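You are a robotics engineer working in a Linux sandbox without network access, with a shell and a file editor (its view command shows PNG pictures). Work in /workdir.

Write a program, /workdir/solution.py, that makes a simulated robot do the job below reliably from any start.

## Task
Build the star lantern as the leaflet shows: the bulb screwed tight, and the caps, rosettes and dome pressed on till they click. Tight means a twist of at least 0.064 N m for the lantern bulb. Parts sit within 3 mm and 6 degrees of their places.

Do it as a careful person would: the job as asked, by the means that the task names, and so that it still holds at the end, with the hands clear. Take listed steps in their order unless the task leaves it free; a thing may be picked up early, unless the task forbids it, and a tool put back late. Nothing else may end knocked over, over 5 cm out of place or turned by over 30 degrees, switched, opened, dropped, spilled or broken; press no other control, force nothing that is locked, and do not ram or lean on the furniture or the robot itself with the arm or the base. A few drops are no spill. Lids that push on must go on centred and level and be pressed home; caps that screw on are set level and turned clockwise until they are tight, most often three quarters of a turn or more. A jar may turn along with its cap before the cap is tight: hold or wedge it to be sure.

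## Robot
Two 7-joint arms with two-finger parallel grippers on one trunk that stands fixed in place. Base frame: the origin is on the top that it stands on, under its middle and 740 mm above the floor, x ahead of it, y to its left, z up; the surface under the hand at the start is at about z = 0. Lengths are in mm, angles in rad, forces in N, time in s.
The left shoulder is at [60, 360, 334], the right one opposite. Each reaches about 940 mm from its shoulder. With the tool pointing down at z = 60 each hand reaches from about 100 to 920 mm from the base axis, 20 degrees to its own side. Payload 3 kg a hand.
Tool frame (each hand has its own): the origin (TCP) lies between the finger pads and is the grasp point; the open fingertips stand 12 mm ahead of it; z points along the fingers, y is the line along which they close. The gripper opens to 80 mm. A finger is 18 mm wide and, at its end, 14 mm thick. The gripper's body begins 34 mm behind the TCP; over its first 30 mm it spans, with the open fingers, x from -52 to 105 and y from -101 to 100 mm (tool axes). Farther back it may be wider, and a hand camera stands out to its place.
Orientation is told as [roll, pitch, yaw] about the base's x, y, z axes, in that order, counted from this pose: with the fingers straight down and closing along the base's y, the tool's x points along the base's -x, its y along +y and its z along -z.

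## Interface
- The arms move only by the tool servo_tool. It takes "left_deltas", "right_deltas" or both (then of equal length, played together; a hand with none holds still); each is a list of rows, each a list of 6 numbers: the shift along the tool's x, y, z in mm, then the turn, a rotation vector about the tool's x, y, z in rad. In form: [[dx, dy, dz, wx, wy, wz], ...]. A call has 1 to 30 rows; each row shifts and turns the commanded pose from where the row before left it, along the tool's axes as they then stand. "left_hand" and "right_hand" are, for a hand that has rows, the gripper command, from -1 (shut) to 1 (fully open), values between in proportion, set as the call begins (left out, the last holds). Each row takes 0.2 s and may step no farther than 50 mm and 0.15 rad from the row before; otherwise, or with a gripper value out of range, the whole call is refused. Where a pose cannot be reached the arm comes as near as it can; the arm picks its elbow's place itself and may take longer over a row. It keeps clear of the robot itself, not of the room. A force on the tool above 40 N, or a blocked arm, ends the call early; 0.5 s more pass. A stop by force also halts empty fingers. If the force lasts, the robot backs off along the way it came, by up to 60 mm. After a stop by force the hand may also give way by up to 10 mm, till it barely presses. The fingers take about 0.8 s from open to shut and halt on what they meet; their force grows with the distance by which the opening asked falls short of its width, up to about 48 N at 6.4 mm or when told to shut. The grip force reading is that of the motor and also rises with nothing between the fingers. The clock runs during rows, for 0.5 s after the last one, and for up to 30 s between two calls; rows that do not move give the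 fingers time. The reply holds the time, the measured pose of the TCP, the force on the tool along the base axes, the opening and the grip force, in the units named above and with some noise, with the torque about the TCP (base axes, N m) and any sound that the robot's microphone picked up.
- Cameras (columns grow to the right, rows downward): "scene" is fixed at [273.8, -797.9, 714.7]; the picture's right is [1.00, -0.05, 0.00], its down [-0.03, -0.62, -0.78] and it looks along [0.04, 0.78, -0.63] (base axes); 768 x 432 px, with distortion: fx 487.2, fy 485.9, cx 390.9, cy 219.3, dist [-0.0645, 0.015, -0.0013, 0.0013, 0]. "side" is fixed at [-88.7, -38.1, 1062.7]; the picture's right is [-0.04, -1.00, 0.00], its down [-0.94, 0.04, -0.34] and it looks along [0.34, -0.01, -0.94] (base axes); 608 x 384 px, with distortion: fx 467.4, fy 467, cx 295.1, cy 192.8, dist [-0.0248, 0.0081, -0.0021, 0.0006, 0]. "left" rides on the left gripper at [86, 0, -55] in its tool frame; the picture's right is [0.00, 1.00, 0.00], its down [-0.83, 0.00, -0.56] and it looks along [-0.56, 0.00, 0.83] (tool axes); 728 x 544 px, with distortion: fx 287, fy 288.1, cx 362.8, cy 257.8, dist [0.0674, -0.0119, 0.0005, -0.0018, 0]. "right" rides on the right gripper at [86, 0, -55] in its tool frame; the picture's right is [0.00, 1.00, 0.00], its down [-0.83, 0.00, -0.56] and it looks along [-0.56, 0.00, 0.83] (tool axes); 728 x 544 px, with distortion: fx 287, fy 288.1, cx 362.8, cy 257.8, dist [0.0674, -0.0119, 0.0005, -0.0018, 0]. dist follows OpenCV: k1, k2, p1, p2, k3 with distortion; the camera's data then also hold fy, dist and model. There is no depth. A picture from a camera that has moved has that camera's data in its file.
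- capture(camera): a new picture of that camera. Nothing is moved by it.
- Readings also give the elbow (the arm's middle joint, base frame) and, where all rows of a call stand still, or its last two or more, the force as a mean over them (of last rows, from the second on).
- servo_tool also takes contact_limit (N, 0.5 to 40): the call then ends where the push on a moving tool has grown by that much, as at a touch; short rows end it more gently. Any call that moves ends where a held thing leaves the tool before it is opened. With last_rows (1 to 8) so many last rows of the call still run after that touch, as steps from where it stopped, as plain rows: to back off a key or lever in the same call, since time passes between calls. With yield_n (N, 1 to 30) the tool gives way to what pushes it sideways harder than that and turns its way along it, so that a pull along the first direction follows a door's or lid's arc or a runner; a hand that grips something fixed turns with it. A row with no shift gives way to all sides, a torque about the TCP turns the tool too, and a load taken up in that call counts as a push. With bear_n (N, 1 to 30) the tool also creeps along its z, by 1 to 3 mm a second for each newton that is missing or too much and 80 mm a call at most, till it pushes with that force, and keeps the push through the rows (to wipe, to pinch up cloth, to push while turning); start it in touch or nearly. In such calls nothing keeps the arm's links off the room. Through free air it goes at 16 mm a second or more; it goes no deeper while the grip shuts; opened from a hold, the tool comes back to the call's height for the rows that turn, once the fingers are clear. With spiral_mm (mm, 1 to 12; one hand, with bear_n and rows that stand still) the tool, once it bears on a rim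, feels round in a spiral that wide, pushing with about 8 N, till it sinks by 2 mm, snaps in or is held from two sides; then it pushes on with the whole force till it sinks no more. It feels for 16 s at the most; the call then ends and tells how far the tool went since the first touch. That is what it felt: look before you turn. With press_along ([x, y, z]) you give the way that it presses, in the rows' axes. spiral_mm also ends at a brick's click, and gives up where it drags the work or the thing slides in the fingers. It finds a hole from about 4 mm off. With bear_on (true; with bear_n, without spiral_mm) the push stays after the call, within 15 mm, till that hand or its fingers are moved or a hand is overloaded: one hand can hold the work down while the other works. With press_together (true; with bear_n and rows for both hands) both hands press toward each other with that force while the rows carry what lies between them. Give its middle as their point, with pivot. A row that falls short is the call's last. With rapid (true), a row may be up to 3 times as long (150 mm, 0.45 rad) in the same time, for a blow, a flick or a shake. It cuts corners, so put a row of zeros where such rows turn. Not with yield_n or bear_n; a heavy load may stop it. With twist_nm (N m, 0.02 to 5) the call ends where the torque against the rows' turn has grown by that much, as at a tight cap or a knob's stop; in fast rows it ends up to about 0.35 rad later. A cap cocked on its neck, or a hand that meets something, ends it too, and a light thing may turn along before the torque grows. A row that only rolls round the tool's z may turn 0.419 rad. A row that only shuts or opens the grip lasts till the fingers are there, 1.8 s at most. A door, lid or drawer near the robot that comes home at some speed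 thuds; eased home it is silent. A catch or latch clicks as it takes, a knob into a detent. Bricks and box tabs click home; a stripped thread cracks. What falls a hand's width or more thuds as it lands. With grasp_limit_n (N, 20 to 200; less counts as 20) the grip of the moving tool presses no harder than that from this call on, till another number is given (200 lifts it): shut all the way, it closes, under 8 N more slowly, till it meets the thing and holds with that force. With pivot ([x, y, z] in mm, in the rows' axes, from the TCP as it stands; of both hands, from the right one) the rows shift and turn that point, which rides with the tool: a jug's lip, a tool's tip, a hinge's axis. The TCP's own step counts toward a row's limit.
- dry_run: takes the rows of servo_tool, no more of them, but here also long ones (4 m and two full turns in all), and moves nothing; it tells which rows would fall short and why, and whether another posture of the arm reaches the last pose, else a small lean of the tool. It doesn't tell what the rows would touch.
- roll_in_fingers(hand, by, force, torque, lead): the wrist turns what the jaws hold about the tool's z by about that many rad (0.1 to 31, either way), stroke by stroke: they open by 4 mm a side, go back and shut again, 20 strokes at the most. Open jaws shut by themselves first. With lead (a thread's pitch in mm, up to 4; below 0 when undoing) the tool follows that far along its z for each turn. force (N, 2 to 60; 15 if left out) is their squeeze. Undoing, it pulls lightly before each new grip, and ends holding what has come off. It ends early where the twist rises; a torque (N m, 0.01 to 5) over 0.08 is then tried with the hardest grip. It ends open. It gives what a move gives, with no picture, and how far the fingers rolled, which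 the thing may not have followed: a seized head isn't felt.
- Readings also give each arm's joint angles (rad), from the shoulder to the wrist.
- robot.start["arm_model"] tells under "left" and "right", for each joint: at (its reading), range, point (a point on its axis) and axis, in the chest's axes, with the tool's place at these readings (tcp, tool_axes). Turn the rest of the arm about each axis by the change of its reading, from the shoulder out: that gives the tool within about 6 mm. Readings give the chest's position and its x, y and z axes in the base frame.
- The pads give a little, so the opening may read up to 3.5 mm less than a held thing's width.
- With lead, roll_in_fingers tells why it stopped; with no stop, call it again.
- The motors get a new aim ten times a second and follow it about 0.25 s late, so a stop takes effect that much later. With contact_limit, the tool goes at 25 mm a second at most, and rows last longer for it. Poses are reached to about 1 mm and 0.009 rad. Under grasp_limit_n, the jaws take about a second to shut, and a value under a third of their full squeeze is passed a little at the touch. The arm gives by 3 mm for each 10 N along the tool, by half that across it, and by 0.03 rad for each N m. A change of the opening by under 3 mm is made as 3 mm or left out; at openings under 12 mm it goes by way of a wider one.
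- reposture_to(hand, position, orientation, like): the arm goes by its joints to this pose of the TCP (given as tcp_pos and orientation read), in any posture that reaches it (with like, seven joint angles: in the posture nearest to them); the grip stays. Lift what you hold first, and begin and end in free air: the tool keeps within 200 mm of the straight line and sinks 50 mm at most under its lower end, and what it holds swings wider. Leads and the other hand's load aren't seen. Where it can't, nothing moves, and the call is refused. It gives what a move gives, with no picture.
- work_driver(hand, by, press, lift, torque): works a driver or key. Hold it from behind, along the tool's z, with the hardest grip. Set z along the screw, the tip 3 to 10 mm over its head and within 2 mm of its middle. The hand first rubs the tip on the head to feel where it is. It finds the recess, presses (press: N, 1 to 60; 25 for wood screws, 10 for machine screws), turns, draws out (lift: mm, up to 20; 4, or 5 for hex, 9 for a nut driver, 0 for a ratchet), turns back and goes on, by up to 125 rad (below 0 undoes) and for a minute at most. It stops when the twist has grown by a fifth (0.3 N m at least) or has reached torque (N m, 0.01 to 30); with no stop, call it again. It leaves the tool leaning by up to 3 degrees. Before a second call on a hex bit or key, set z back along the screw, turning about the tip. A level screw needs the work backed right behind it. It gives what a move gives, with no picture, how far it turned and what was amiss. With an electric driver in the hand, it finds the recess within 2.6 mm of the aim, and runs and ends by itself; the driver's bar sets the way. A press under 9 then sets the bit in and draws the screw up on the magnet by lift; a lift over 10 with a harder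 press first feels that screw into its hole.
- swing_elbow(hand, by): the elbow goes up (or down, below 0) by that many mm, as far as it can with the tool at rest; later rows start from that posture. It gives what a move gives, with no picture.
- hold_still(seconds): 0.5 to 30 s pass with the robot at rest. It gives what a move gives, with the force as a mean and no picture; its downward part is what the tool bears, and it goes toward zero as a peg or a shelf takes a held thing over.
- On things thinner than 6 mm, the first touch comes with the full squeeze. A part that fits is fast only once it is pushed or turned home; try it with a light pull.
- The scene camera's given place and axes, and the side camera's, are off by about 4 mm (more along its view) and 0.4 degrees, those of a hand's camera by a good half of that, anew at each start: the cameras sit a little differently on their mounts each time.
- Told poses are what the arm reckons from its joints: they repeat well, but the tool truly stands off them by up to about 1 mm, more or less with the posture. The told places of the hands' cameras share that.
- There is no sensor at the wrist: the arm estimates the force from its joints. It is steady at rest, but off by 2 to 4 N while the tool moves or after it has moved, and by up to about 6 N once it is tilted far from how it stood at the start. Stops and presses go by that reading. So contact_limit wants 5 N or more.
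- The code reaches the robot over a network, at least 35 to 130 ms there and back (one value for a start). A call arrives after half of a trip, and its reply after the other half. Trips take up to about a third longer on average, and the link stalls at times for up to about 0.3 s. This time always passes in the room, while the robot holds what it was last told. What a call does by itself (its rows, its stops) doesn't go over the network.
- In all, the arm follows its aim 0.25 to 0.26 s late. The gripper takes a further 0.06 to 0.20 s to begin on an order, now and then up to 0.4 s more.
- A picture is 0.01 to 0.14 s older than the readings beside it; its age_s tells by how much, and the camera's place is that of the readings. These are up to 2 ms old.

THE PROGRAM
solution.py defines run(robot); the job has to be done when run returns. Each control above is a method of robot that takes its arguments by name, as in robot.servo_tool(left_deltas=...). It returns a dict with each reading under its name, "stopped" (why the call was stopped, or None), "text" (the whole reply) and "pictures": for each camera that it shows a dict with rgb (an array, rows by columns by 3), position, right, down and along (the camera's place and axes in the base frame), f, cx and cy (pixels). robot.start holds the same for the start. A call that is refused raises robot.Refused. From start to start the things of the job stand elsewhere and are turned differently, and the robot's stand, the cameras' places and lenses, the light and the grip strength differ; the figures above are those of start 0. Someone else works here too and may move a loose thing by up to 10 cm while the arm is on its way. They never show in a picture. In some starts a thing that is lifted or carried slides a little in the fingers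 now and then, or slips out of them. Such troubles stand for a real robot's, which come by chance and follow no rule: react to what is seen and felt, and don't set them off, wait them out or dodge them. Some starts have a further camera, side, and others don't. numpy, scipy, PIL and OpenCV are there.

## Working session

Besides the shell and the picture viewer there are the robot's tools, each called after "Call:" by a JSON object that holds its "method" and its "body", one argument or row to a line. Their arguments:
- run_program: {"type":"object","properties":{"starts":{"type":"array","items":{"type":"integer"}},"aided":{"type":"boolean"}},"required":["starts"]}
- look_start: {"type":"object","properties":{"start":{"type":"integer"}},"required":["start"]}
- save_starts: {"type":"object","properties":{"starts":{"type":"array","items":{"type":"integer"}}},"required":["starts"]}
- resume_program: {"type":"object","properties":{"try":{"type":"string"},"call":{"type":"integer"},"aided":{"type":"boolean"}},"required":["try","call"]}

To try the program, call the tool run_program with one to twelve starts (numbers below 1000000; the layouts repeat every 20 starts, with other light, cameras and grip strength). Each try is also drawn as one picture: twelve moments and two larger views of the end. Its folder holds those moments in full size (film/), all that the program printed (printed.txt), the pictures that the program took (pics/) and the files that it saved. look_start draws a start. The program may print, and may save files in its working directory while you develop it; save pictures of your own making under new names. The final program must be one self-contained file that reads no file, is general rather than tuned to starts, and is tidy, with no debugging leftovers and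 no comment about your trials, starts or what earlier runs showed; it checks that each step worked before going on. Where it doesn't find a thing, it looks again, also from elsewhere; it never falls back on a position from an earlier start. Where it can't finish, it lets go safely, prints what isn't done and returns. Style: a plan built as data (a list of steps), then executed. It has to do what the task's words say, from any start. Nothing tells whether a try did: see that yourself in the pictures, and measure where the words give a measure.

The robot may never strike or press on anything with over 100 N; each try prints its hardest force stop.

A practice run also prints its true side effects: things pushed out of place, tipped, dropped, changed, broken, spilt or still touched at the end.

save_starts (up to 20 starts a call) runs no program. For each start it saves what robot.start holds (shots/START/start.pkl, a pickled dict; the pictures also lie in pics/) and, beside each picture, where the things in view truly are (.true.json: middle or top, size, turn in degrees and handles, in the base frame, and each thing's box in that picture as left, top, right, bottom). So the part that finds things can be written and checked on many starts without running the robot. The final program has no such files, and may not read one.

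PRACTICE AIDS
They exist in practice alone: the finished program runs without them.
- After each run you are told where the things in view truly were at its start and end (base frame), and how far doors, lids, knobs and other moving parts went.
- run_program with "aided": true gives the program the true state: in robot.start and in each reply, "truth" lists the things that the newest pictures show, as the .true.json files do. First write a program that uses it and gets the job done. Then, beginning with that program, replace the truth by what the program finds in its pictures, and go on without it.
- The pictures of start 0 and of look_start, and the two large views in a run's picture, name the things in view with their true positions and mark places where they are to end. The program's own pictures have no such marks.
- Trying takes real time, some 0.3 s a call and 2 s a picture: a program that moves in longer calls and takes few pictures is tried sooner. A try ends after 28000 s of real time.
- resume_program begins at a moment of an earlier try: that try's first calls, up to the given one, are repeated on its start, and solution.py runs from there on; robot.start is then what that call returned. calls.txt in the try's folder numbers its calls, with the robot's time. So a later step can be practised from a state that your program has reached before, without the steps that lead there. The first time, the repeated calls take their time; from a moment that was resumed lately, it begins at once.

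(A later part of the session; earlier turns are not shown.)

```bash
cd /workdir && cat dev/find.py && cat dev/arm.py
```

```text
# --------------------------------------------------------------------------- parts

# width: across the grip. tips, top: heights of the gripping fingertips and of the part's top
# over its foot. turns: in how many even turns it fits its seat. squeeze: the grip's force in N.
Part = namedtuple("Part", "name shape paint width tips top turns squeeze")

BULB = Part("bulb", BULB_SHAPE, WHITE, 25, 14, 37.8, 20, 20)
CAP = Part("cap", CAP_SHAPE, BRASS, 15.6, 3.5, 17, 20, 50)
ROSETTE = Part("rosette", rosette_shape(), GREEN, 40, 8.5, 20, 10, 40)
DOME = Part("dome", DOME_SHAPE, WHITE, 55, 32.3, 54.6, 20, 30)
POINTS = [Part(name + " point", point_shape(paint), paint, 20, 8.5, 20, 1, 35) for name, paint in
          (("red", RED), ("yellow", YELLOW), ("blue", BLUE), ("orange", ORANGE), ("purple", PURPLE))]
PARTS = [DOME, *POINTS, ROSETTE, BULB, CAP]
BULB_LEAD, BULB_TORQUE = 2, .08


# --------------------------------------------------------------------------- finding things

FRAME_SLACK = (5, 5, 1, .003, .003, .05)
WIDE_REACHES = (14, 9, 6, 4, 3, 3)


def fit_frame(views, pose, others=()):
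    """The frame's pose if it lies near the given one, else None."""
    found = fit(views, FRAME, upright(*pose[:2, 3], 0, yaw_of(pose)), FRAME_SLACK, others, WIDE_REACHES)
    return found.pose if found.share > .6 and found.matched > 150 else None


def find_frame(view, others=()):
    """Finds the frame by its ring and its star. Any of the five tips may come out as the loop's."""
    brass = view.from_above(view.shows(BRASS), 19).astype(np.float32)
    offsets = np.arange(-64, 65) * 2
    ring = (np.abs(np.hypot(*np.meshgrid(offsets, offsets)) - 122.5) < 4).astype(np.float32)
    score = cv2.filter2D(cv2.blur(brass, (3, 3))[::2, ::2], -1, ring / ring.sum(), borderType=cv2.BORDER_CONSTANT)
    centre = np.array(cv2.minMaxLoc(score)[3]) * 2 + MAP_CORNER
    tips = np.arange(5) * TURN / 5
    ribs = np.linspace(polar(STAR_RADIUS, tips), polar(STAR_RADIUS, tips + 2 * TURN / 5), 80).reshape(-1, 2)
    ribs, brass = np.c_[ribs, np.zeros(len(ribs))], cv2.blur(brass, (5, 5))
    poses = [upright(*centre, 0, yaw) for yaw in np.linspace(0, TURN / 5, 72)]
    return fit_frame([view], max(poses, key=lambda pose: brass[cell_of(apply(pose, ribs))].sum()), others)


def turn_to_loop(views, pose):
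    """Turns the frame's pose to the tip that has the hanging loop. None if no view shows it clearly."""
    poses = [pose @ upright(0, 0, 0, k * TURN / 5) for k in range(5)]
    shares = np.zeros(5)
    for k, turned in enumerate(poses):
        seen = np.array([coverage(view, LOOP, turned, BRASS, placed(FRAME, pose)) for view in views])
        shares[k] = (seen[:, 0] * seen[:, 1]).sum() / (seen[:, 1].sum() + 30)
    second, best = np.sort(shares)[-2:]
    return poses[np.argmax(shares)] if best > max(.15, 2.5 * second) else None


def find_leaflet(views, frame):
    """The standing leaflet as a flight of blocks, found by its white lower edge behind the frame."""
    edge = np.zeros(MAP_SIZE[::-1], bool)
    for view in views:
        free = view.paint(placed(FRAME, frame))[0] == BARE
        paper, table = (view.from_above(view.shows(paint) & free, 0) for paint in (WHITE, TABLE))
        edge |= np.roll(paper, -2, 1) & np.roll(paper, -5, 1) & np.roll(table, 3, 1) & np.roll(table, 7, 1)
    spots = np.argwhere(edge)[:, ::-1] + MAP_CORNER - frame[:2, 3]
    spots = spots[(spots[:, 0] > 100) & (spots[:, 0] < 330) & (np.abs(spots[:, 1]) < 400)]
    lines = [(np.histogram(spots @ polar(1, yaw), 90, (60, 420))[0], yaw) for yaw in np.arange(-.5, .5, .01)]
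    counts, yaw = max(lines, key=lambda found: found[0].max())
    if counts.max() < 100:
        return []
    distance = 62 + 4 * np.argmax(counts)
    along = spots[np.abs(spots @ polar(1, yaw) - distance) < 4] @ polar(1, yaw + TURN / 4)
    first, last = np.quantile(along, (.01, .99))
    spare = 15 + max(0, LEAFLET_WIDTH - (last - first))
    steps = [(block((distance + 12 * k, distance + 240), (first - spare, last + spare), (0, 20 * (k + 1))), UNSEEN)
             for k in range(13)]
    return placed(steps, upright(*frame[:2, 3], 0, yaw))


class Ground:
    """Maps of the table: where it is bare, and how high the trays make it. Earlier maps fill what the view misses."""

    def __init__(self, view, scenery, earlier=None):
        free, in_view = view.paint(scenery)[0] == BARE, view.from_above(view.paint([])[0] == BARE, TRAY_Z)
        self.seen = cv2.erode(in_view.astype(np.uint8), disc(30)) > 0
        self.bare = view.from_above(view.shows(TABLE) & free, 0)
        dark = view.from_above(view.shows(TRAY) & free, RIM_Z / 2).astype(np.uint8)
        if earlier:
            self.bare |= earlier.bare & ~self.seen
            dark |= earlier.trays & ~self.seen
        trays = np.zeros_like(dark)
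        for outline in cv2.findContours(cv2.morphologyEx(dark, cv2.MORPH_OPEN, disc(5)),
                                        cv2.RETR_EXTERNAL, cv2.CHAIN_APPROX_SIMPLE)[0]:
            if cv2.contourArea(outline) > 10000:
                cv2.fillConvexPoly(trays, cv2.convexHull(outline), 1)
        self.trays = trays > 0
        self.table = np.zeros_like(trays)
        patches = cv2.morphologyEx(self.bare.astype(np.uint8), cv2.MORPH_OPEN, disc(10))
        if patches.any():
            cv2.fillConvexPoly(self.table, cv2.convexHull(cv2.findNonZero(patches)), 1)
        for foot in ARM_FEET:
            cv2.fillConvexPoly(self.table, (foot - MAP_CORNER).astype(np.int32), 0)
        self.heights = (trays * RIM_Z - cv2.erode(trays, disc(10)) * (RIM_Z - TRAY_Z)).astype(np.float32)


def blobs(mask, least, most):
    """The places (x, y) in each patch of a map's mask whose area lies between least and most."""
    mask = cv2.morphologyEx(mask.astype(np.uint8), cv2.MORPH_OPEN, disc(2))
    for outline in cv2.findContours(mask, cv2.RETR_EXTERNAL, cv2.CHAIN_APPROX_NONE)[0]:
        if least < cv2.contourArea(outline) < most:
            moments = cv2.moments(outline)
            yield np.array([moments["m10"], moments["m01"]]) / moments["m00"] + MAP_CORNER, outline[:, 0] + MAP_CORNER


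def footprint(part):
    return cv2.contourArea(cv2.convexHull(np.vstack([points[:, :2] for points, _ in part.shape]).astype(np.float32)))


def find_parts(view, ground, scenery):
    """The loose parts in a view from above, as (part, pose)."""
    found, others = [], list(scenery)
    support = cv2.dilate((ground.bare | ground.trays).astype(np.uint8), disc(2))
    for part in PARTS:
        mask, area = view.shows(part.paint) & (view.paint(others)[0] == BARE), footprint(part)
        for middle, rim in blobs(view.from_above(mask, TRAY_Z + .6 * part.top), .5 * area, 2.5 * area):
            radii = norm(rim - middle, axis=1)
            around, compact = rim + 10 * (rim - middle) / radii[:, None], radii.max() < 1.7 * np.sqrt(area)
            if not (compact and support[cell_of(around)].mean() > .5 and ground.table[cell_of(rim)].all()):
                continue
            tip = rim[np.argmax(radii)] - middle
            yaws = np.arctan2(tip[1], tip[0]) + (np.array([0, .21, -.21]) if part is ROSETTE else np.zeros(1))
            z = TRAY_Z * ground.trays[cell_of(middle)]
            fits = [fit([view], part.shape, upright(*middle, z, yaw), (8, 8, 0, 0, 0, .2), others) for yaw in yaws]
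            best = max(fits, key=lambda each: each.matched)
            if best.share > .4 and coverage(view, part.shape, best.pose, part.paint, others)[0] > .6:
                found.append((part, best.pose))
                others += placed(part.shape, best.pose)
    return found


def unexplained(view, paint, known):
    """For each pixel: 1 if it shows the paint and nothing known does so there, -1 if it shows another, else 0."""
    canvas, shown = view.paint(known)[0], view.shows(paint, shade=True)
    alike = [other for other in np.unique(canvas) if other != BARE and shown[canvas == other].mean() > .4]
    explained = cv2.dilate(np.isin(canvas, alike).astype(np.uint8), disc(1)) > 0
    if paint == WHITE and FLOOR in alike:
        red, green, _ = cv2.split(cv2.GaussianBlur(view.rgb + 1, (0, 0), 1.2))
        whiter = green / red > np.median((green / red)[shown & (canvas == FLOOR)]) + .017
        explained &= ~whiter | (red > 240) | (canvas == WHITE)
    return np.where(shown, ~explained, -1) * (canvas != UNSEEN)


def find_strays(view, ground, part, known):
    """Places on the table where a view shows the part's colour unaccounted for."""
    patches = view.from_above(unexplained(view, part.paint, known) > 0, 20) & cv2.erode(ground.table, disc(25))
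    return [middle for middle, _ in blobs(patches, .15 * footprint(part), 4 * footprint(part))]


def silhouette_cover(views, shape, main_paint, known, floor):
    """A function that tells for a pose of the shape how much unexplained paint it covers, and its area (pixels)."""
    gains = [{paint: unexplained(view, paint, known) for paint in (BRASS, main_paint)} for view in views]
    for view, gain in zip(views, gains):
        own, light = (gain[main_paint] > 0).astype(np.float32), view.rgb.max(2)
        dark = light < (.42 * cv2.dilate(own * light, np.ones((81, 81))) if main_paint == WHITE else 36)
        gain[HOLE] = np.where(dark & (cv2.morphologyEx(own, cv2.MORPH_CLOSE, disc(10)) > 0), 3, gain[main_paint])
        if main_paint == WHITE:
            grey = view.shows(TRAY).astype(np.float32)
            gain[STEEL] = np.where(grey, cv2.blur(grey, (101, 101)) < .2, -1)
            gain[BRASS] = np.where(gain[BRASS] > 0, 3, gain[WHITE])
    corners, ends = np.vstack([points for points, _ in shape]), np.cumsum([len(points) for points, _ in shape])
    solids = [(slice(end - len(points), end), paint) for end, (points, paint) in zip(ends, shape)]
    cameras = [inv(view.pose) for view in views]

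    def cover(pose):
        gained = area = 0
        for view, camera, gain in zip(views, cameras, gains):
            seen = camera @ pose
            pixels = view.pixels(apply(seen, corners)).clip(1, np.subtract(view.valid.shape[::-1], 2))
            left, top, width, height = cv2.boundingRect(pixels.astype(np.float32))
            canvas, pixels = np.zeros((height, width), np.uint8), ((pixels - (left, top)) * 16).astype(np.int32)
            for points, paint in solids[::1 if seen[:3, 2] @ seen[:3, 3] < 0 else -1]:
                cv2.fillConvexPoly(canvas, cv2.convexHull(pixels[points]), paint, 8, 4)
            gained += sum(gain[paint][top:top + height, left:left + width][canvas == paint].sum() for paint in gain)
            area += cv2.countNonZero(canvas)
        places = apply(pose, corners)
        sunk = (floor[cell_of(places)] - places[:, 2]).max()
        return gained - .03 * area * max(sunk - .5, 0), area

    return cover


def search_pose(views, part, spot, known, floor):
    """The pose, however tipped, of a part that lies near the spot. None if the views don't show one."""
    foot, rng = upright(0, 0, -part.top / 2), np.random.default_rng(0)
    cover = silhouette_cover(views, placed(part.shape, foot), part.paint, known, floor)

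    def climb(pose, shift, tries):
        best = cover(pose)[0], pose
        for step in rng.normal(size=(tries, 6)) * rng.uniform(size=(tries, 1)) * shift:
            moved = best[1] @ make_pose(step[:3], step[3:] * 2 / part.width)
            best = max(best, (cover(moved)[0], moved), key=lambda tried: tried[0])
        return best

    poses = [upright(*spot, floor[cell_of(spot)] + .6 * part.top)]
    for shifts in ((8, 5, 3, 2), (2.5, 2, 1.5, 1.5, 1, 1, .7)):
        poses = poses[:1] + [make_pose(poses[0][:3, 3], turn) for turn in Rotation.random(128, rng).as_rotvec()]
        for shift in shifts:
            ranked = sorted((climb(pose, shift, 3000 // len(poses)) for pose in poses), key=lambda tried: -tried[0])
            poses = [pose for _, pose in ranked[:len(ranked) // 2]]
            poses += [poses[0] @ make_pose((0, 0, -share * part.top), (np.pi, 0, 0)) for share in (0, .65)]
    gained, area = cover(poses[0])
    return poses[0] @ foot if gained > .18 * area and norm(poses[0][:3, 3] - (*spot, 30)) < 70 else None
# --------------------------------------------------------------------------- clearance

def filled(xs, ys, zs, step):
    axes = [np.linspace(low, high, int(abs(high - low) / step) + 2) for low, high in (xs, ys, zs)]
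    return np.stack(np.meshgrid(*axes), -1).reshape(-1, 3)


HAND_POINTS = np.vstack([filled((-23, 31), (-102, 102), (-95, -34), 8), filled((-53, -23), (-32, 32), (-100, -36), 8),
                         filled((31, 106), (-25, 25), (-85, -36), 8), filled((-62, 62), (-62, 62), (-320, -100), 30)])
FINGER_POINTS = np.vstack([filled((-9, 9), (0, 14), (0, 12), 4), filled((-10, 10), (0, 21), (-12, 0), 5),
                           filled((-12, 12), (0, 29), (-34, -12), 6)])
LEANS = np.radians([0, 12, 22, 30, 36, 42, 48, 53])
PINCH_LEANS = np.radians([-24, -12, 0, 15, 30, 44, 66])
STEEPEST_SEATING = np.radians(37)
FINGER_PLAY, PINCH_PLAY = 11, 7


def hand_points(opening, load=None):
    """Points that fill the hand and what it holds, in the tool frame."""
    finger = FINGER_POINTS + (0, opening / 2, 0)
    points = [HAND_POINTS, finger, finger * (1, -1, 1)]
    if load:
        points += [corners for corners, _ in placed([hole(0)] + load.part.shape, load.pose)]
    return np.vstack(points)


def tip_drop(lean):
    """How far the lowest corner of the fingers lies under the TCP."""
    return 12 * np.cos(lean) + 9 * abs(np.sin(lean))


def skin(shape):
    """Points strewn closely over the solids of a shape."""
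    faces = np.vstack([points[ConvexHull(points).simplices] for points, paint in shape if paint != HOLE])
    points = np.linspace(faces, np.roll(faces, 1, 1), 40).reshape(-1, 3)
    return points[np.unique((points / 1.5).round(), axis=0, return_index=True)[1]]


def judge_pinch(points):
    """How the jaws would meet points given in the tool frame: middle, width and cost. None if they wouldn't hold."""
    x, y, z = points.T
    between, near = points[(np.abs(x) < 8) & (np.abs(z) < 10.5)], y[(np.abs(x) < 12) & (z < 14)]
    if len(between) < 20 or z.min() < -30:
        return None
    sides = between[:, 1].min(), between[:, 1].max()
    width = sides[1] - sides[0]
    first, second = (between[np.abs(between[:, 1] - side) < 1].mean(0)[::2] for side in sides)
    taper, skew = np.ptp(near) - width, norm(first - second) / (width + 1)
    if taper > 2.5 or skew > .35 or not 6 < width < 70:
        return None
    return np.mean(sides), width, taper + 3 * skew + (norm(first + second) / 18) ** 3


def righting_lean(hold):
    """The lean at which a part held so stands most upright on the table, and the tilt that it then keeps.

    The higher the grip is over the part's foot, the farther the hand can lean before its back meets the table.
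    """
    axis, grip_height = hold[:3, 2], inv(hold)[2, 3]
    steepest = np.radians(np.interp(grip_height, (14, 33), (44, 62)))
    lean = np.clip(np.arctan2(axis[0], -axis[2]), PINCH_LEANS[0], steepest)
    return lean, np.arccos(np.clip(axis @ (np.sin(lean), 0, -np.cos(lean)), -1, 1))


def tilt_cost(part, tilt):
    """What it costs to let go of a part at this tilt. Unless it falls upright, it is best laid flat on its side."""
    tipping = .75 * np.arctan2(part.width, part.top)
    return 3 * (max(tilt, .15) if tilt < tipping else tipping + .3 + abs(tilt - TURN / 4))


class Obstacles:
    """A map of heights that the hand has to stay above."""
    MARGINS = (2, 5, 9)

    def __init__(self, ground, solids):
        heights = ground.heights.copy()
        for points, _ in sorted(solids, key=lambda solid: solid[0][:, 2].max()):
            outline = cv2.convexHull(np.round(points[:, :2] - MAP_CORNER).astype(np.int32))
            cv2.fillConvexPoly(heights, outline, float(points[:, 2].max()))
        self.widened = [cv2.dilate(heights, disc(margin)) for margin in self.MARGINS]

    def margin(self, points, aims, headroom=1):
        """The sideways room (mm) that the points keep at all the aims; 0 if they touch something."""
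        places = np.vstack([apply(aim_pose(aim), points) for aim in aims])
        cells, z = cell_of(places), places[:, 2] - headroom
        return max([0] + [margin for margin, heights in zip(self.MARGINS, self.widened) if (z > heights[cells]).all()])


# --------------------------------------------------------------------------- arms

Load = namedtuple("Load", "part pose")
STILL = [[0.0] * 6]


class Arm:
    """One arm with its gripper and camera."""

    def __init__(self, robot, side):
        model = robot.start["arm_model"][side]
        self.robot, self.side, self.sign = robot, side, 1 if side == "left" else -1
        self.shoulder = np.add(model["point"][1], robot.start["chest position"])
        self.yaw_range = np.sort(np.multiply(model["range"][6], self.sign)) + (.35, -.35)
        self.mount, self.gains, self.calibrated = np.eye(4), np.ones(3), False
        self.load, self.clicks, self.trail = None, 0, []
        self.read(robot.start)
        self.sent = self.pose.copy()

    def read(self, reply):
        side = self.side
        self.pose = make_pose(reply[side + "_tcp_pos"])
        self.pose[:3, :3] = Rotation.from_euler("xyz", reply[side + "_orientation"]).as_matrix() * (-1, 1, -1)
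        self.opening, self.push = reply[side + "_gripper_width"], reply[side + "_ft_force"][2]
        self.elbow = np.array(reply[side + "_elbow"])
        return reply

    def call(self, control, **arguments):
        """Uses one of the robot's controls and listens for a click."""
        try:
            reply = getattr(self.robot, control)(**arguments)
        except self.robot.Refused as refusal:
            raise Setback("the robot refused: %s" % refusal)
        heard = [text for text in reply["text"].splitlines() if text.startswith("heard")]
        self.clicks += any("snap" in text or "click" in text for text in heard)
        return reply

    @property
    def aim(self):
        """Where the hand was last sent."""
        return self.aim_for(self.sent)

    @property
    def z(self):
        return self.pose[2, 3]

    # What the arm can reach

    def azimuth(self, place):
        return np.arctan2(place[1] - self.shoulder[1], place[0] - self.shoulder[0])

    def aim_for(self, pose):
        """The aim for a pose of the tool, with the yaw that the wrist can take."""
        return aim_of(pose, self.azimuth(pose[:2, 3]) + self.yaw_range.mean())

    def twist(self, aim):
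        return aim[3] - self.azimuth(aim)

    def stretch(self, aim):
        """About how far the wrist is from the shoulder. The elbow folds no closer than 213 mm."""
        back = -aim_pose(aim)[:3, 2]
        inward = np.r_[-polar(1, self.azimuth(aim)), 0]
        inward -= back * (back @ inward)
        return norm(aim[:3] + 210 * back + 88 * inward / norm(inward) - self.shoulder)

    def may_reach(self, aim):
        return self.yaw_range[0] < self.twist(aim) < self.yaw_range[1] and self.stretch(aim) > 205

    def outward(self, aim):
        """The aim, moved away from the arm's foot until the elbow has room."""
        aim = aim.copy()
        while self.stretch(aim) < 232:
            aim[:2] += polar(5, self.azimuth(aim))
        return aim

    def reaches(self, *ways):
        """Whether the robot expects to get along these ways, one after the other."""
        aims = [aim for way in ways for aim in way[::-1][::-(-len(way) * len(ways) // 28)][::-1]]
        try:
            return "every row is in reach" in self.call("dry_run", **{self.side + "_deltas": self.rows(aims)})["text"]
        except Setback:
            return False

    # Moving

    def rows(self, aims):
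        """Rows that lead through the aims, rounded as the robot takes them."""
        rows, pose = [], self.sent
        for aim in aims:
            step = inv(pose) @ aim_pose(aim)
            shift, turn = step[:3, 3].round(1), Rotation.from_matrix(step[:3, :3]).as_rotvec().round(3)
            rows.append([*shift.tolist(), *turn.tolist()])
            pose = pose @ make_pose(shift, turn)
        return rows

    def servo(self, rows, opening=None, **options):
        options[self.side + "_deltas"] = rows
        if opening is not None:
            options[self.side + "_hand"] = float(np.clip(opening / 40 - 1, -1, 1))
        reply = self.read(self.call("servo_tool", **options))
        for row in rows:
            self.sent = self.sent @ make_pose(row[:3], row[3:])
        return reply["stopped"] or ("out of reach" if "out of reach" in reply["text"] else None)

    def catch_up(self):
        """Corrects the reckoned command by the measured pose: large differences fully, small ones in part."""
        shift = self.pose[:3, 3] - self.sent[:3, 3]
        turn = Rotation.from_matrix(self.sent[:3, :3].T @ self.pose[:3, :3]).as_rotvec()
        self.sent = self.sent @ make_pose(turn=turn * (1 if norm(turn) > .012 else .25))
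        self.sent[:3, 3] += shift * np.where(np.abs(shift) > 1.5, 1, .25)

    def move(self, aims, stride=45, **options):
        """Moves through the aims in straight lines. Returns why it was stopped, or None."""
        aims = [step for start, goal in zip([self.aim, *aims], aims) for step in line(start, goal, stride, .135)]
        rows, stopped = self.rows(aims) + STILL, None
        while rows and not stopped:
            stopped, rows = self.servo(rows[:30], **options), rows[30:]
        self.catch_up()
        return stopped

    def go(self, aims, **options):
        """Moves through free air, and makes sure that the hand and its load arrive."""
        stopped = self.move(aims, **options)
        if not stopped and norm(self.aim[:3] - aims[-1][:3]) > 1.5:
            stopped = self.move(aims[-1:], **options)
        self.check_load()
        if stopped or norm(self.aim[:3] - aims[-1][:3]) > 4:
            raise Setback("the %s hand didn't get where it was sent" % self.side)
        if len(aims) > 2:
            self.trail = aims[:-1]

    def back_off(self):
        """Gets away from whatever the hand was doing: upward, or else back the way it came."""
        if not self.load:
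            self.open(min(80, self.opening + FINGER_PLAY))
        if self.move([raised(self.aim, 30), self.outward(raised(self.aim, 60))], stride=15):
            self.move(self.trail[::-1])

    def lift_elbow(self):
        """Swings the elbow back up if it has sagged to one side."""
        if abs((self.elbow - self.shoulder)[:2] @ polar(1, self.azimuth(self.aim) + TURN / 4)) > 80:
            self.read(self.call("swing_elbow", hand=self.side, by=100))
            self.catch_up()

    def approach(self, way, **options):
        """Goes along a way, and on its last leg feels for anything unforeseen."""
        self.go(way[:-1], **options)
        self.go(way[-1:], stride=10, contact_limit=12)

    def creep(self, goal, limit=8, stride=2.5):
        """Goes slowly to the goal or till something is touched. Returns how far from it the hand stopped."""
        for _ in range(2):
            touched = self.move([goal], stride, contact_limit=limit)
            if touched:
                self.sent[2, 3] = self.z
            if touched or norm(self.pose[:3, 3] - goal[:3]) < 6:
                break
        self.check_load()
        return norm(self.pose[:3, 3] - goal[:3])

    def lower(self, low, high, limit, stride):
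        """Goes straight down to the height low or till a touch. One above high counts only if it repeats."""
        last = np.inf
        while True:
            self.creep(raised(self.aim, low - self.aim[2]), limit, stride)
            if not high < self.z < last - 1.5:
                return
            last = self.z

    def press(self, force, lowest):
        """Pushes down in short steps till a click, the force or the lowest height, then eases off."""
        clicks, most, stopped = self.clicks, self.push + force, None
        while not stopped and self.clicks == clicks and self.push < most and lowest < self.z < self.aim[2] + 16:
            stopped = self.servo(self.rows([raised(self.aim, -1.5)]) + STILL)
        if stopped:
            self.sent = self.pose.copy()
        else:
            self.move([raised(self.aim, self.z - self.aim[2])])

    def feel_for_hole(self):
        """Bears down and searches in a spiral. True if the load sank or is held from its sides."""
        outcome = self.servo(STILL * 5, bear_n=9, spiral_mm=4, press_along=(-self.pose[2, :3]).tolist())
        self.sent = self.pose.copy()
        self.check_load()
        return "it sank" in str(outcome)

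    def wiggle(self, swing, force=10):
        """Bears down while the load is rocked about its axis and moved in a small circle."""
        pivot = upright(*(self.pose @ self.load.pose)[:3, 3])
        turns = [upright(*polar(.7, k * TURN / 6), 0, swing * np.sin(k * TURN / 8) * (k + 8) / 32) for k in range(24)]
        aims = [self.aim_for(pivot @ turn @ inv(pivot) @ self.sent) for turn in turns] + [self.aim]
        self.servo(STILL * 2 + self.rows(aims), bear_n=force, press_along=(-self.pose[2, :3]).tolist())
        self.catch_up()
        self.check_load()

    def roll(self, angle, torque):
        """Turns what stands between the fingers along its thread. True if the twist reached the torque."""
        reply = self.call("roll_in_fingers", hand=self.side, by=angle, force=10, torque=torque, lead=BULB_LEAD)
        self.read(reply)
        self.sent = self.pose.copy()
        return "torque asked for" in reply["text"]

    # Fingers and camera

    def open(self, opening):
        self.load = None
        self.servo(STILL * 3, opening)
        self.catch_up()

    def shut(self, squeeze):
        self.servo(STILL * 7, 0, grasp_limit_n=squeeze)
        self.catch_up()

    def check_load(self):
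        if self.load and self.opening < self.load.part.width - 5:
            name, self.load = self.load.part.name, None
            raise Setback("the %s left the fingers" % name)

    def carried(self):
        return placed(self.load.part.shape, self.pose @ self.load.pose) if self.load else []

    def look(self):
        picture = self.call("capture", camera=self.side)["pictures"][self.side]
        return View(picture, self.mount, placed(finger_shape(self.opening), self.pose), self.gains)

    def balance_colours(self):
        """Takes the camera's colour cast out by the table's colour."""
        view = self.look()
        table = view.rgb[view.shows(TABLE)]
        if len(table) > 10000:
            tint = np.median(table, 0)
            self.gains *= TABLE_TINT * tint[1] / tint
```

```bash
cd /workdir && sed -n 1,330p dev/job.py
```

```text
# --------------------------------------------------------------------------- the job

# seat: the part's pose on the frame. clear: how far over its seat it is free of everything.
# rest: how far over its seat it may come to rest once it is on its peg or in its socket.
# side: the arm that fetches it. fasten: what is done once it has been lowered to its seat.
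Step = namedtuple("Step", "name part seat clear rest side fasten")

ATTEMPTS = 14
CARRY_Z = 62
NEAREST_FRAME = 228
MARGIN_COSTS = {2: 1.2, 5: .4, 9: 0}


def on_peg(radius, fifths, z, yaw=0.0):
    return upright(0, 0, 0, fifths * TURN / 5) @ upright(radius, 0, z, yaw)


class Job:
    """The two arms and what is known about the table."""

    def __init__(self, robot):
        self.robot = robot
        self.arms = {side: Arm(robot, side) for side in ("right", "left")}
        self.frame = self.ground = self.astray = None
        self.leaflet, self.loose, self.done, self.failed_grasps = [], [], [], []

    # What is where

    def lantern(self, left_out=None):
        """The frame with the parts that are on it."""
        parts = [solid for step in self.done if step is not left_out for solid in placed(step.part.shape, step.seat)]
        return placed(FRAME + parts, self.frame)

    def scenery(self):
        return self.lantern() + placed(LOOP, self.frame) + self.leaflet

    def loose_solids(self, *left_out):
        return [solid for part, pose in self.loose if not any(pose is other for other in left_out)
                for solid in placed(part.shape, pose)]

    def solids(self, *left_out):
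        """All that stands on the table, without the loose parts at these poses."""
        return self.scenery() + self.loose_solids(*left_out)

    def floor(self):
        """A map of the heights that nothing loose can lie under."""
        heights = cv2.erode(np.minimum(self.ground.heights, TRAY_Z), disc(5))
        return cv2.circle(heights, tuple(map(int, self.frame[:2, 3] - MAP_CORNER)), 120, FLOOR_Z, -1)

    def obstacles(self, *left_out):
        return Obstacles(self.ground, self.solids(*left_out) + POST)

    def follow_frame(self, view, hiding=(), search=False):
        """Brings the frame's pose up to date. With search, it may have been moved far."""
        pose = fit_frame([view], self.frame, self.lantern()[len(FRAME):] + list(hiding))
        if pose is None and search:
            pose = find_frame(view, hiding)
            if pose is not None:
                turned = turn_to_loop([view], pose)
                change = yaw_of(self.frame) - yaw_of(pose)
                pose = pose @ upright(0, 0, 0, change - wrap(change, TURN / 5)) if turned is None else turned
        if pose is not None:
            self.frame = pose
        return pose is not None

    @staticmethod
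    def lookouts(arm):
        """Aims from which the camera looks straight down, first on the arm's own tray."""
        places = ((420, 280, 0), (400, 60, 0), (400, 470, 0), (520, 330, .3), (330, 160, -.7))
        return [np.array([x, arm.sign * y, 300, arm.sign * yaw, .6]) for x, y, yaw in places]

    def look_round(self, arm, lookout):
        """Looks at the table. Returns the view and whether the frame was seen."""
        self.travel(arm, lookout, opening=None if arm.load else 80)
        arm.lift_elbow()
        view = arm.look()
        frame_seen = self.follow_frame(view, arm.carried(), search=True)
        self.ground = Ground(view, self.scenery() + arm.carried(), self.ground)
        return view, frame_seen

    def survey(self, arm, lookout):
        """Looks at the table and returns the loose parts that it shows."""
        found = find_parts(self.look_round(arm, lookout)[0], self.ground, self.scenery() + arm.carried())
        self.loose = found + [(part, pose) for part, pose in self.loose if not self.ground.seen[cell_of(pose[:2, 3])]
                              and all(norm(pose[:2, 3] - other[:2, 3]) > 20 for _, other in found)]
        return found

    def look_from(self, arm, aims):
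        """Views from those of the aims that the hand can get to."""
        views = []
        for aim in map(arm.outward, np.array(aims)):
            way = self.route(arm, self.obstacles(), hand_points(80), arm.aim, aim)
            if way and arm.reaches(way):
                arm.go(way, opening=80)
                views.append(arm.look())
        return views

    def get_bearings(self):
        """Finds the frame, its loop and the leaflet."""
        for arm in self.arms.values():
            arm.go([np.r_[arm.aim[:2], 350, arm.aim[3:]]])
        self.park(self.arms["left"])
        views = []
        for lookouts in zip(*(self.lookouts(arm) for arm in self.arms.values())):
            for arm, lookout in zip(self.arms.values(), lookouts):
                arm.go([lookout], opening=80)
                arm.balance_colours()
                views.append(arm.look())
                self.park(arm)
            for view in views[::-1]:
                pose = find_frame(view)
                self.frame = None if pose is None else turn_to_loop(views, pose)
                if self.frame is not None:
                    self.leaflet = find_leaflet(views, self.frame)
                    self.ground = Ground(view, self.scenery())
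                    return
        raise Setback("the frame and its loop weren't found")

    def calibrate(self, arm):
        """Learns how the camera sits on the hand by looking at the frame from several sides."""
        for lookout in self.lookouts(arm):
            if self.look_round(arm, lookout)[1]:
                break
        middle = self.frame[:2, 3]
        views = self.look_from(arm, [[*middle + (60, 0), 250, 0, .3]] + [
            [*middle + polar(30, yaw), 115, yaw, 0] for yaw in np.array([0, -1.3, -2.6]) * arm.sign])
        if len(views) < 2:
            raise Setback("the frame can't be looked at closely")
        flat = upright(*middle, 0, yaw_of(self.frame))
        found = fit(views, FRAME, flat, (5, 5, 0, .003, .003, .1), self.lantern()[len(FRAME):],
                    (9, 9, 6, 4, 3, 3), (3, 3, 3, .005, .005, .005))
        if found.share < .65:
            raise Setback("the frame didn't look the same from all sides")
        self.frame, arm.mount, arm.calibrated = found.pose, found.mount, True

    # Getting about

    @staticmethod
    def route(arm, obstacles, points, start, goal):
        """The lowest clear way up from start, across, and down to goal. None if there is none."""
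        hang = max(aim[2] - apply(aim_pose(aim), points)[:, 2].min() for aim in (start, goal))
        for height in CARRY_Z + hang + np.array([0, 25, 60, 130, 220]):
            first, last = (arm.outward(np.r_[aim[:2], max(aim[2], height), aim[3:]]) for aim in (start, goal))
            across = [arm.outward(aim) for aim in line(first, last)]
            ends = line(start, first, 10) + line(last, goal, 10)
            fine = [aim for pair in zip([first] + across, across) for aim in line(*pair, 12, .08)]
            if obstacles.margin(points, fine, headroom=8) >= 9 and obstacles.margin(points, ends):
                return [first, *across, goal]
        return None

    def travel(self, arm, goal, opening=None):
        points = hand_points(max(opening or 0, arm.opening), arm.load)
        way = self.route(arm, self.obstacles(), points, arm.aim, goal)
        arm.go(way or [arm.outward(np.r_[aim[:2], 320, aim[3:]]) for aim in (arm.aim, goal)] + [goal], opening=opening)

    def other_than(self, arm):
        return self.arms["right" if arm.side == "left" else "left"]

    def park(self, arm):
        goal = np.array([340, arm.sign * 570, 330, 0, 0])
        if norm(arm.aim - goal) > 10:
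            if arm.aim[2] < 280:
                self.travel(arm, goal)
            else:
                arm.go([arm.outward(aim) for aim in line(arm.aim, goal)])

    # Choosing a grasp

    def awkwardness(self, arm, aim):
        """The cost of a grasp for a twisted wrist, a cramped elbow and earlier failures of its like."""
        failures = sum(norm((aim - other)[:3]) < 20 and norm((aim - other)[3:]) < .4 for other in self.failed_grasps)
        return .25 * abs(arm.twist(aim)) + max(0, 225 - arm.stretch(raised(aim, 25))) / 20 + failures

    def grasps(self, arm, part, pose, obstacles):
        """Aims at which the hand can grip a standing part, as (cost, aim).

        A steep hand may stay a little short. A point's boss has ten sides, and is best held by its flats.
        """
        points, choices = hand_points(part.width + FINGER_PLAY), []
        stances = [(lean, 0) for lean in LEANS] + [(lean, 6) for lean in LEANS[-3:]]
        for lean, short in stances[:1] if part is BULB else stances:
            for k in range(0, 20, 2 if part is ROSETTE else 1):
                yaw, on_corners = yaw_of(pose) + k * TURN / 20, k % 2 * (part.turns == 1)
                place = pose[:3, 3] + (*polar(short, yaw), part.tips + tip_drop(lean))
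                aim = arm.aim_for(aim_pose([*place, yaw, lean]))
                if arm.may_reach(aim) and (lean == 0 or abs(arm.twist(aim)) < 1.25):
                    margin = obstacles.margin(points, [aim])
                    if margin:
                        cost = 3 * lean + short / 12 + 1.5 * on_corners + MARGIN_COSTS[margin]
                        choices.append((cost + self.awkwardness(arm, aim), aim))
        return choices

    def pinches(self, arm, part, pose, obstacles):
        """Ways to pinch a part however it lies, as (cost, hover, aim, width), the best for righting it first."""
        points, choices = apply(pose, skin(part.shape)), []
        offsets = [(x, 0, z) for x in (0, -4, 4, -7, 7) for z in (0, 4, 7, 9, 10.5)]
        anchors = apply(pose, np.outer((.2, .5, .75), (0, 0, part.top)))
        for yaw in np.arctan2(pose[1, 2], pose[0, 2]) + np.arange(24) * TURN / 24:
            for lean in PINCH_LEANS:
                axes = aim_pose([0, 0, 0, yaw, lean])
                turned = points @ axes[:3, :3]
                for place in (anchor @ axes[:3, :3] - offset for anchor in anchors for offset in offsets):
                    pinch = judge_pinch(turned - place)
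                    if pinch:
                        middle, width, cost = pinch
                        aim = arm.aim_for(axes @ make_pose(place + (0, middle, 0)))
                        hover = arm.aim_for(axes @ make_pose((place[0], place[1] + middle, turned[:, 2].min() - 17)))
                        tilt = righting_lean(inv(aim_pose(aim)) @ pose)[1]
                        cost += tilt_cost(part, tilt) + .5 * abs(lean) + self.awkwardness(arm, aim)
                        choices.append((cost, hover, aim, width))
        clear = []
        for cost, hover, aim, width in choices:
            natural = arm.may_reach(aim) and (aim[4] < 1 or abs(arm.twist(aim)) < .6)
            margin = natural and obstacles.margin(hand_points(width + PINCH_PLAY), [aim])
            if margin:
                clear.append((cost + MARGIN_COSTS[margin] / 2, hover, aim, width))
        return sorted(clear, key=lambda choice: choice[0])

    def seatings(self, arm, step, hold, obstacles):
        """Aims at which a part held so lies on its seat, the best first."""
        points, choices = hand_points(step.part.width + FINGER_PLAY), []
        for yaw in np.arange(step.part.turns) * TURN / step.part.turns:
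            aim = arm.aim_for(self.frame @ step.seat @ upright(0, 0, 0, yaw) @ inv(hold))
            natural = aim[4] < .15 or aim[4] < STEEPEST_SEATING and abs(arm.twist(aim)) < 1.25
            if natural and arm.may_reach(aim) and arm.stretch(raised(aim, step.clear)) > 225:
                margin = obstacles.margin(points, [aim], headroom=.5)
                if margin:
                    choices.append((.25 * abs(arm.twist(aim)) + MARGIN_COSTS[margin], aim))
        return sorted(choices, key=lambda choice: choice[0])

    def choose_grasp(self, arm, part, pose, obstacles, step=None):
        """The best grasp with its way there: if possible, one from which the step's seat can be reached."""
        choices = []
        for cost, aim in self.grasps(arm, part, pose, obstacles):
            choices.append((cost + 4, aim, False))
            seatings = self.seatings(arm, step, inv(aim_pose(aim)) @ pose, obstacles) if step else []
            choices += [(cost + more, aim, True) for more, _ in seatings[:1]]
        points, out_of_reach = hand_points(part.width + FINGER_PLAY), []
        for _, aim, to_seat in sorted(choices, key=lambda choice: choice[0]):
            if len(out_of_reach) < 40 and not any(aim is other for other in out_of_reach):
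                hover = raised(aim, part.top - part.tips + 6)
                outlook = arm.outward(np.r_[hover[:2] + polar(50 * (aim[4] < .3), aim[3]), 105, aim[3:]])
                ways = [self.route(arm, obstacles, points, *ends) for ends in ((arm.aim, outlook), (outlook, hover))]
                inward, load = np.r_[polar(-5, arm.azimuth(aim)), 0, 0, 0], Load(part, inv(aim_pose(aim)) @ pose)
                if not (all(ways) and arm.reaches(*ways, [hover + inward], [aim + inward])):
                    out_of_reach.append(aim)
                elif not to_seat or self.way_to_seat(arm, step, load, hover, obstacles):
                    return aim, ways
        return None

    def way_to_seat(self, arm, step, load, start, obstacles):
        """A way from start to just over the step's seat for a hand with that load. None if there is none."""
        for _, aim in self.seatings(arm, step, load.pose, obstacles)[:6]:
            way = self.route(arm, obstacles, hand_points(load.part.width, load), start, raised(aim, step.clear))
            if way and arm.reaches(way, [aim]):
                return way
        return None

    # Handling parts

    def find(self, arm, part):
        """The poses of the loose parts of a kind, the easiest to take first."""
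        def difficulty(pose):
            failures = sum(norm(pose[:2, 3] - aim[:2]) < 20 for aim in self.failed_grasps)
            return failures, -norm(pose[:2, 3] - arm.shoulder[:2])

        for lookout in self.lookouts(arm):
            poses = [pose for other, pose in self.survey(arm, lookout) if other is part]
            if poses:
                return sorted(poses, key=difficulty)
        self.astray = part
        raise Setback("no %s was found" % part.name)

    def forget(self, part, pose):
        """Takes a part off the map. It counts as astray until it is fastened or put down."""
        self.loose, self.astray = [found for found in self.loose if found[1] is not pose], part

    def grip(self, arm, part, pose, grasp):
        """Moves in on a part from close by, shuts the fingers on it and lifts it."""
        self.failed_grasps.append(grasp)
        if arm.creep(grasp) > 3:
            raise Setback("the fingers met something beside the %s" % part.name)
        arm.shut(part.squeeze)
        if abs(arm.opening - part.width) > 3.5:
            raise Setback("the fingers didn't close on the %s" % part.name)
        arm.load = Load(part, inv(arm.pose) @ pose)
        arm.go([raised(arm.aim, part.top - part.tips + 6)], stride=10)
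        self.failed_grasps.pop()

    def pick(self, arm, part, pose, grasp, ways):
        """Takes a standing part, after two closer looks on the way to it."""
        self.forget(part, pose)
        others, hand, views = self.solids(), inv(pose) @ aim_pose(grasp), []

        def look_again(guess, reaches):
            views.append(arm.look())
            found = fit(views, part.shape, guess, (6, 6, 1, 0, 0, .1 * (part.turns < 20)), others, reaches)
            coloured = coverage(views[-1], part.shape, found.pose, part.paint, others, shade=True)[0]
            if found.share < .45 or coloured < .55:
                self.failed_grasps.append(grasp)
                raise Setback("the %s isn't where it was" % part.name)
            return found.pose

        arm.go(ways[0], opening=part.width + FINGER_PLAY)
        pose = look_again(pose, WIDE_REACHES)
        correction = arm.aim_for(pose @ hand) - grasp
        arm.approach([aim + correction for aim in ways[1]], stride=20)
        pose = look_again(pose, WIDE_REACHES[1:])
        grasp = arm.aim_for(pose @ hand)
        arm.go([np.r_[grasp[:2], arm.aim[2], grasp[3:]]])
        self.grip(arm, part, pose, grasp)
        arm.load.pose[1, 3] = 0

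    def set_down(self, arm):
        """Puts the load on bare table as upright as it goes, where the hand can take it again from above."""
        part, hold = arm.load
        obstacles, points = self.obstacles(), hand_points(part.width + FINGER_PLAY, arm.load)
        lean, tilt = righting_lean(hold)
        height = -apply(aim_pose([0, 0, 0, 0, lean]), points)[:, 2].min()
        room = cv2.distanceTransform(self.ground.bare.astype(np.uint8), cv2.DIST_L2, 5)
        spots = (np.argwhere(room[::10, ::10] > 30) * 10)[:, ::-1] + MAP_CORNER
        aims = [np.r_[spot, height, arm.azimuth(spot), lean] for spot in spots
                if 330 < norm(spot - arm.shoulder[:2]) < 580 and abs(arm.azimuth(spot)) < .7]

        def roomy(aim):
            later = [np.r_[aim[:2], max(height, 40) + 20, aim[3], each] for each in (0, PINCH_LEANS[-1] * (tilt > .5))]
            return arm.stretch(raised(aim, 60)) > 250 and obstacles.margin(points, [raised(aim, 2), *later]) >= 9

        aims.sort(key=lambda aim: norm(aim[:2] - arm.aim[:2]) - 8 * min(room[cell_of(aim)], 60))
        for aim in islice(filter(roomy, aims), 0, 90, 3):
```

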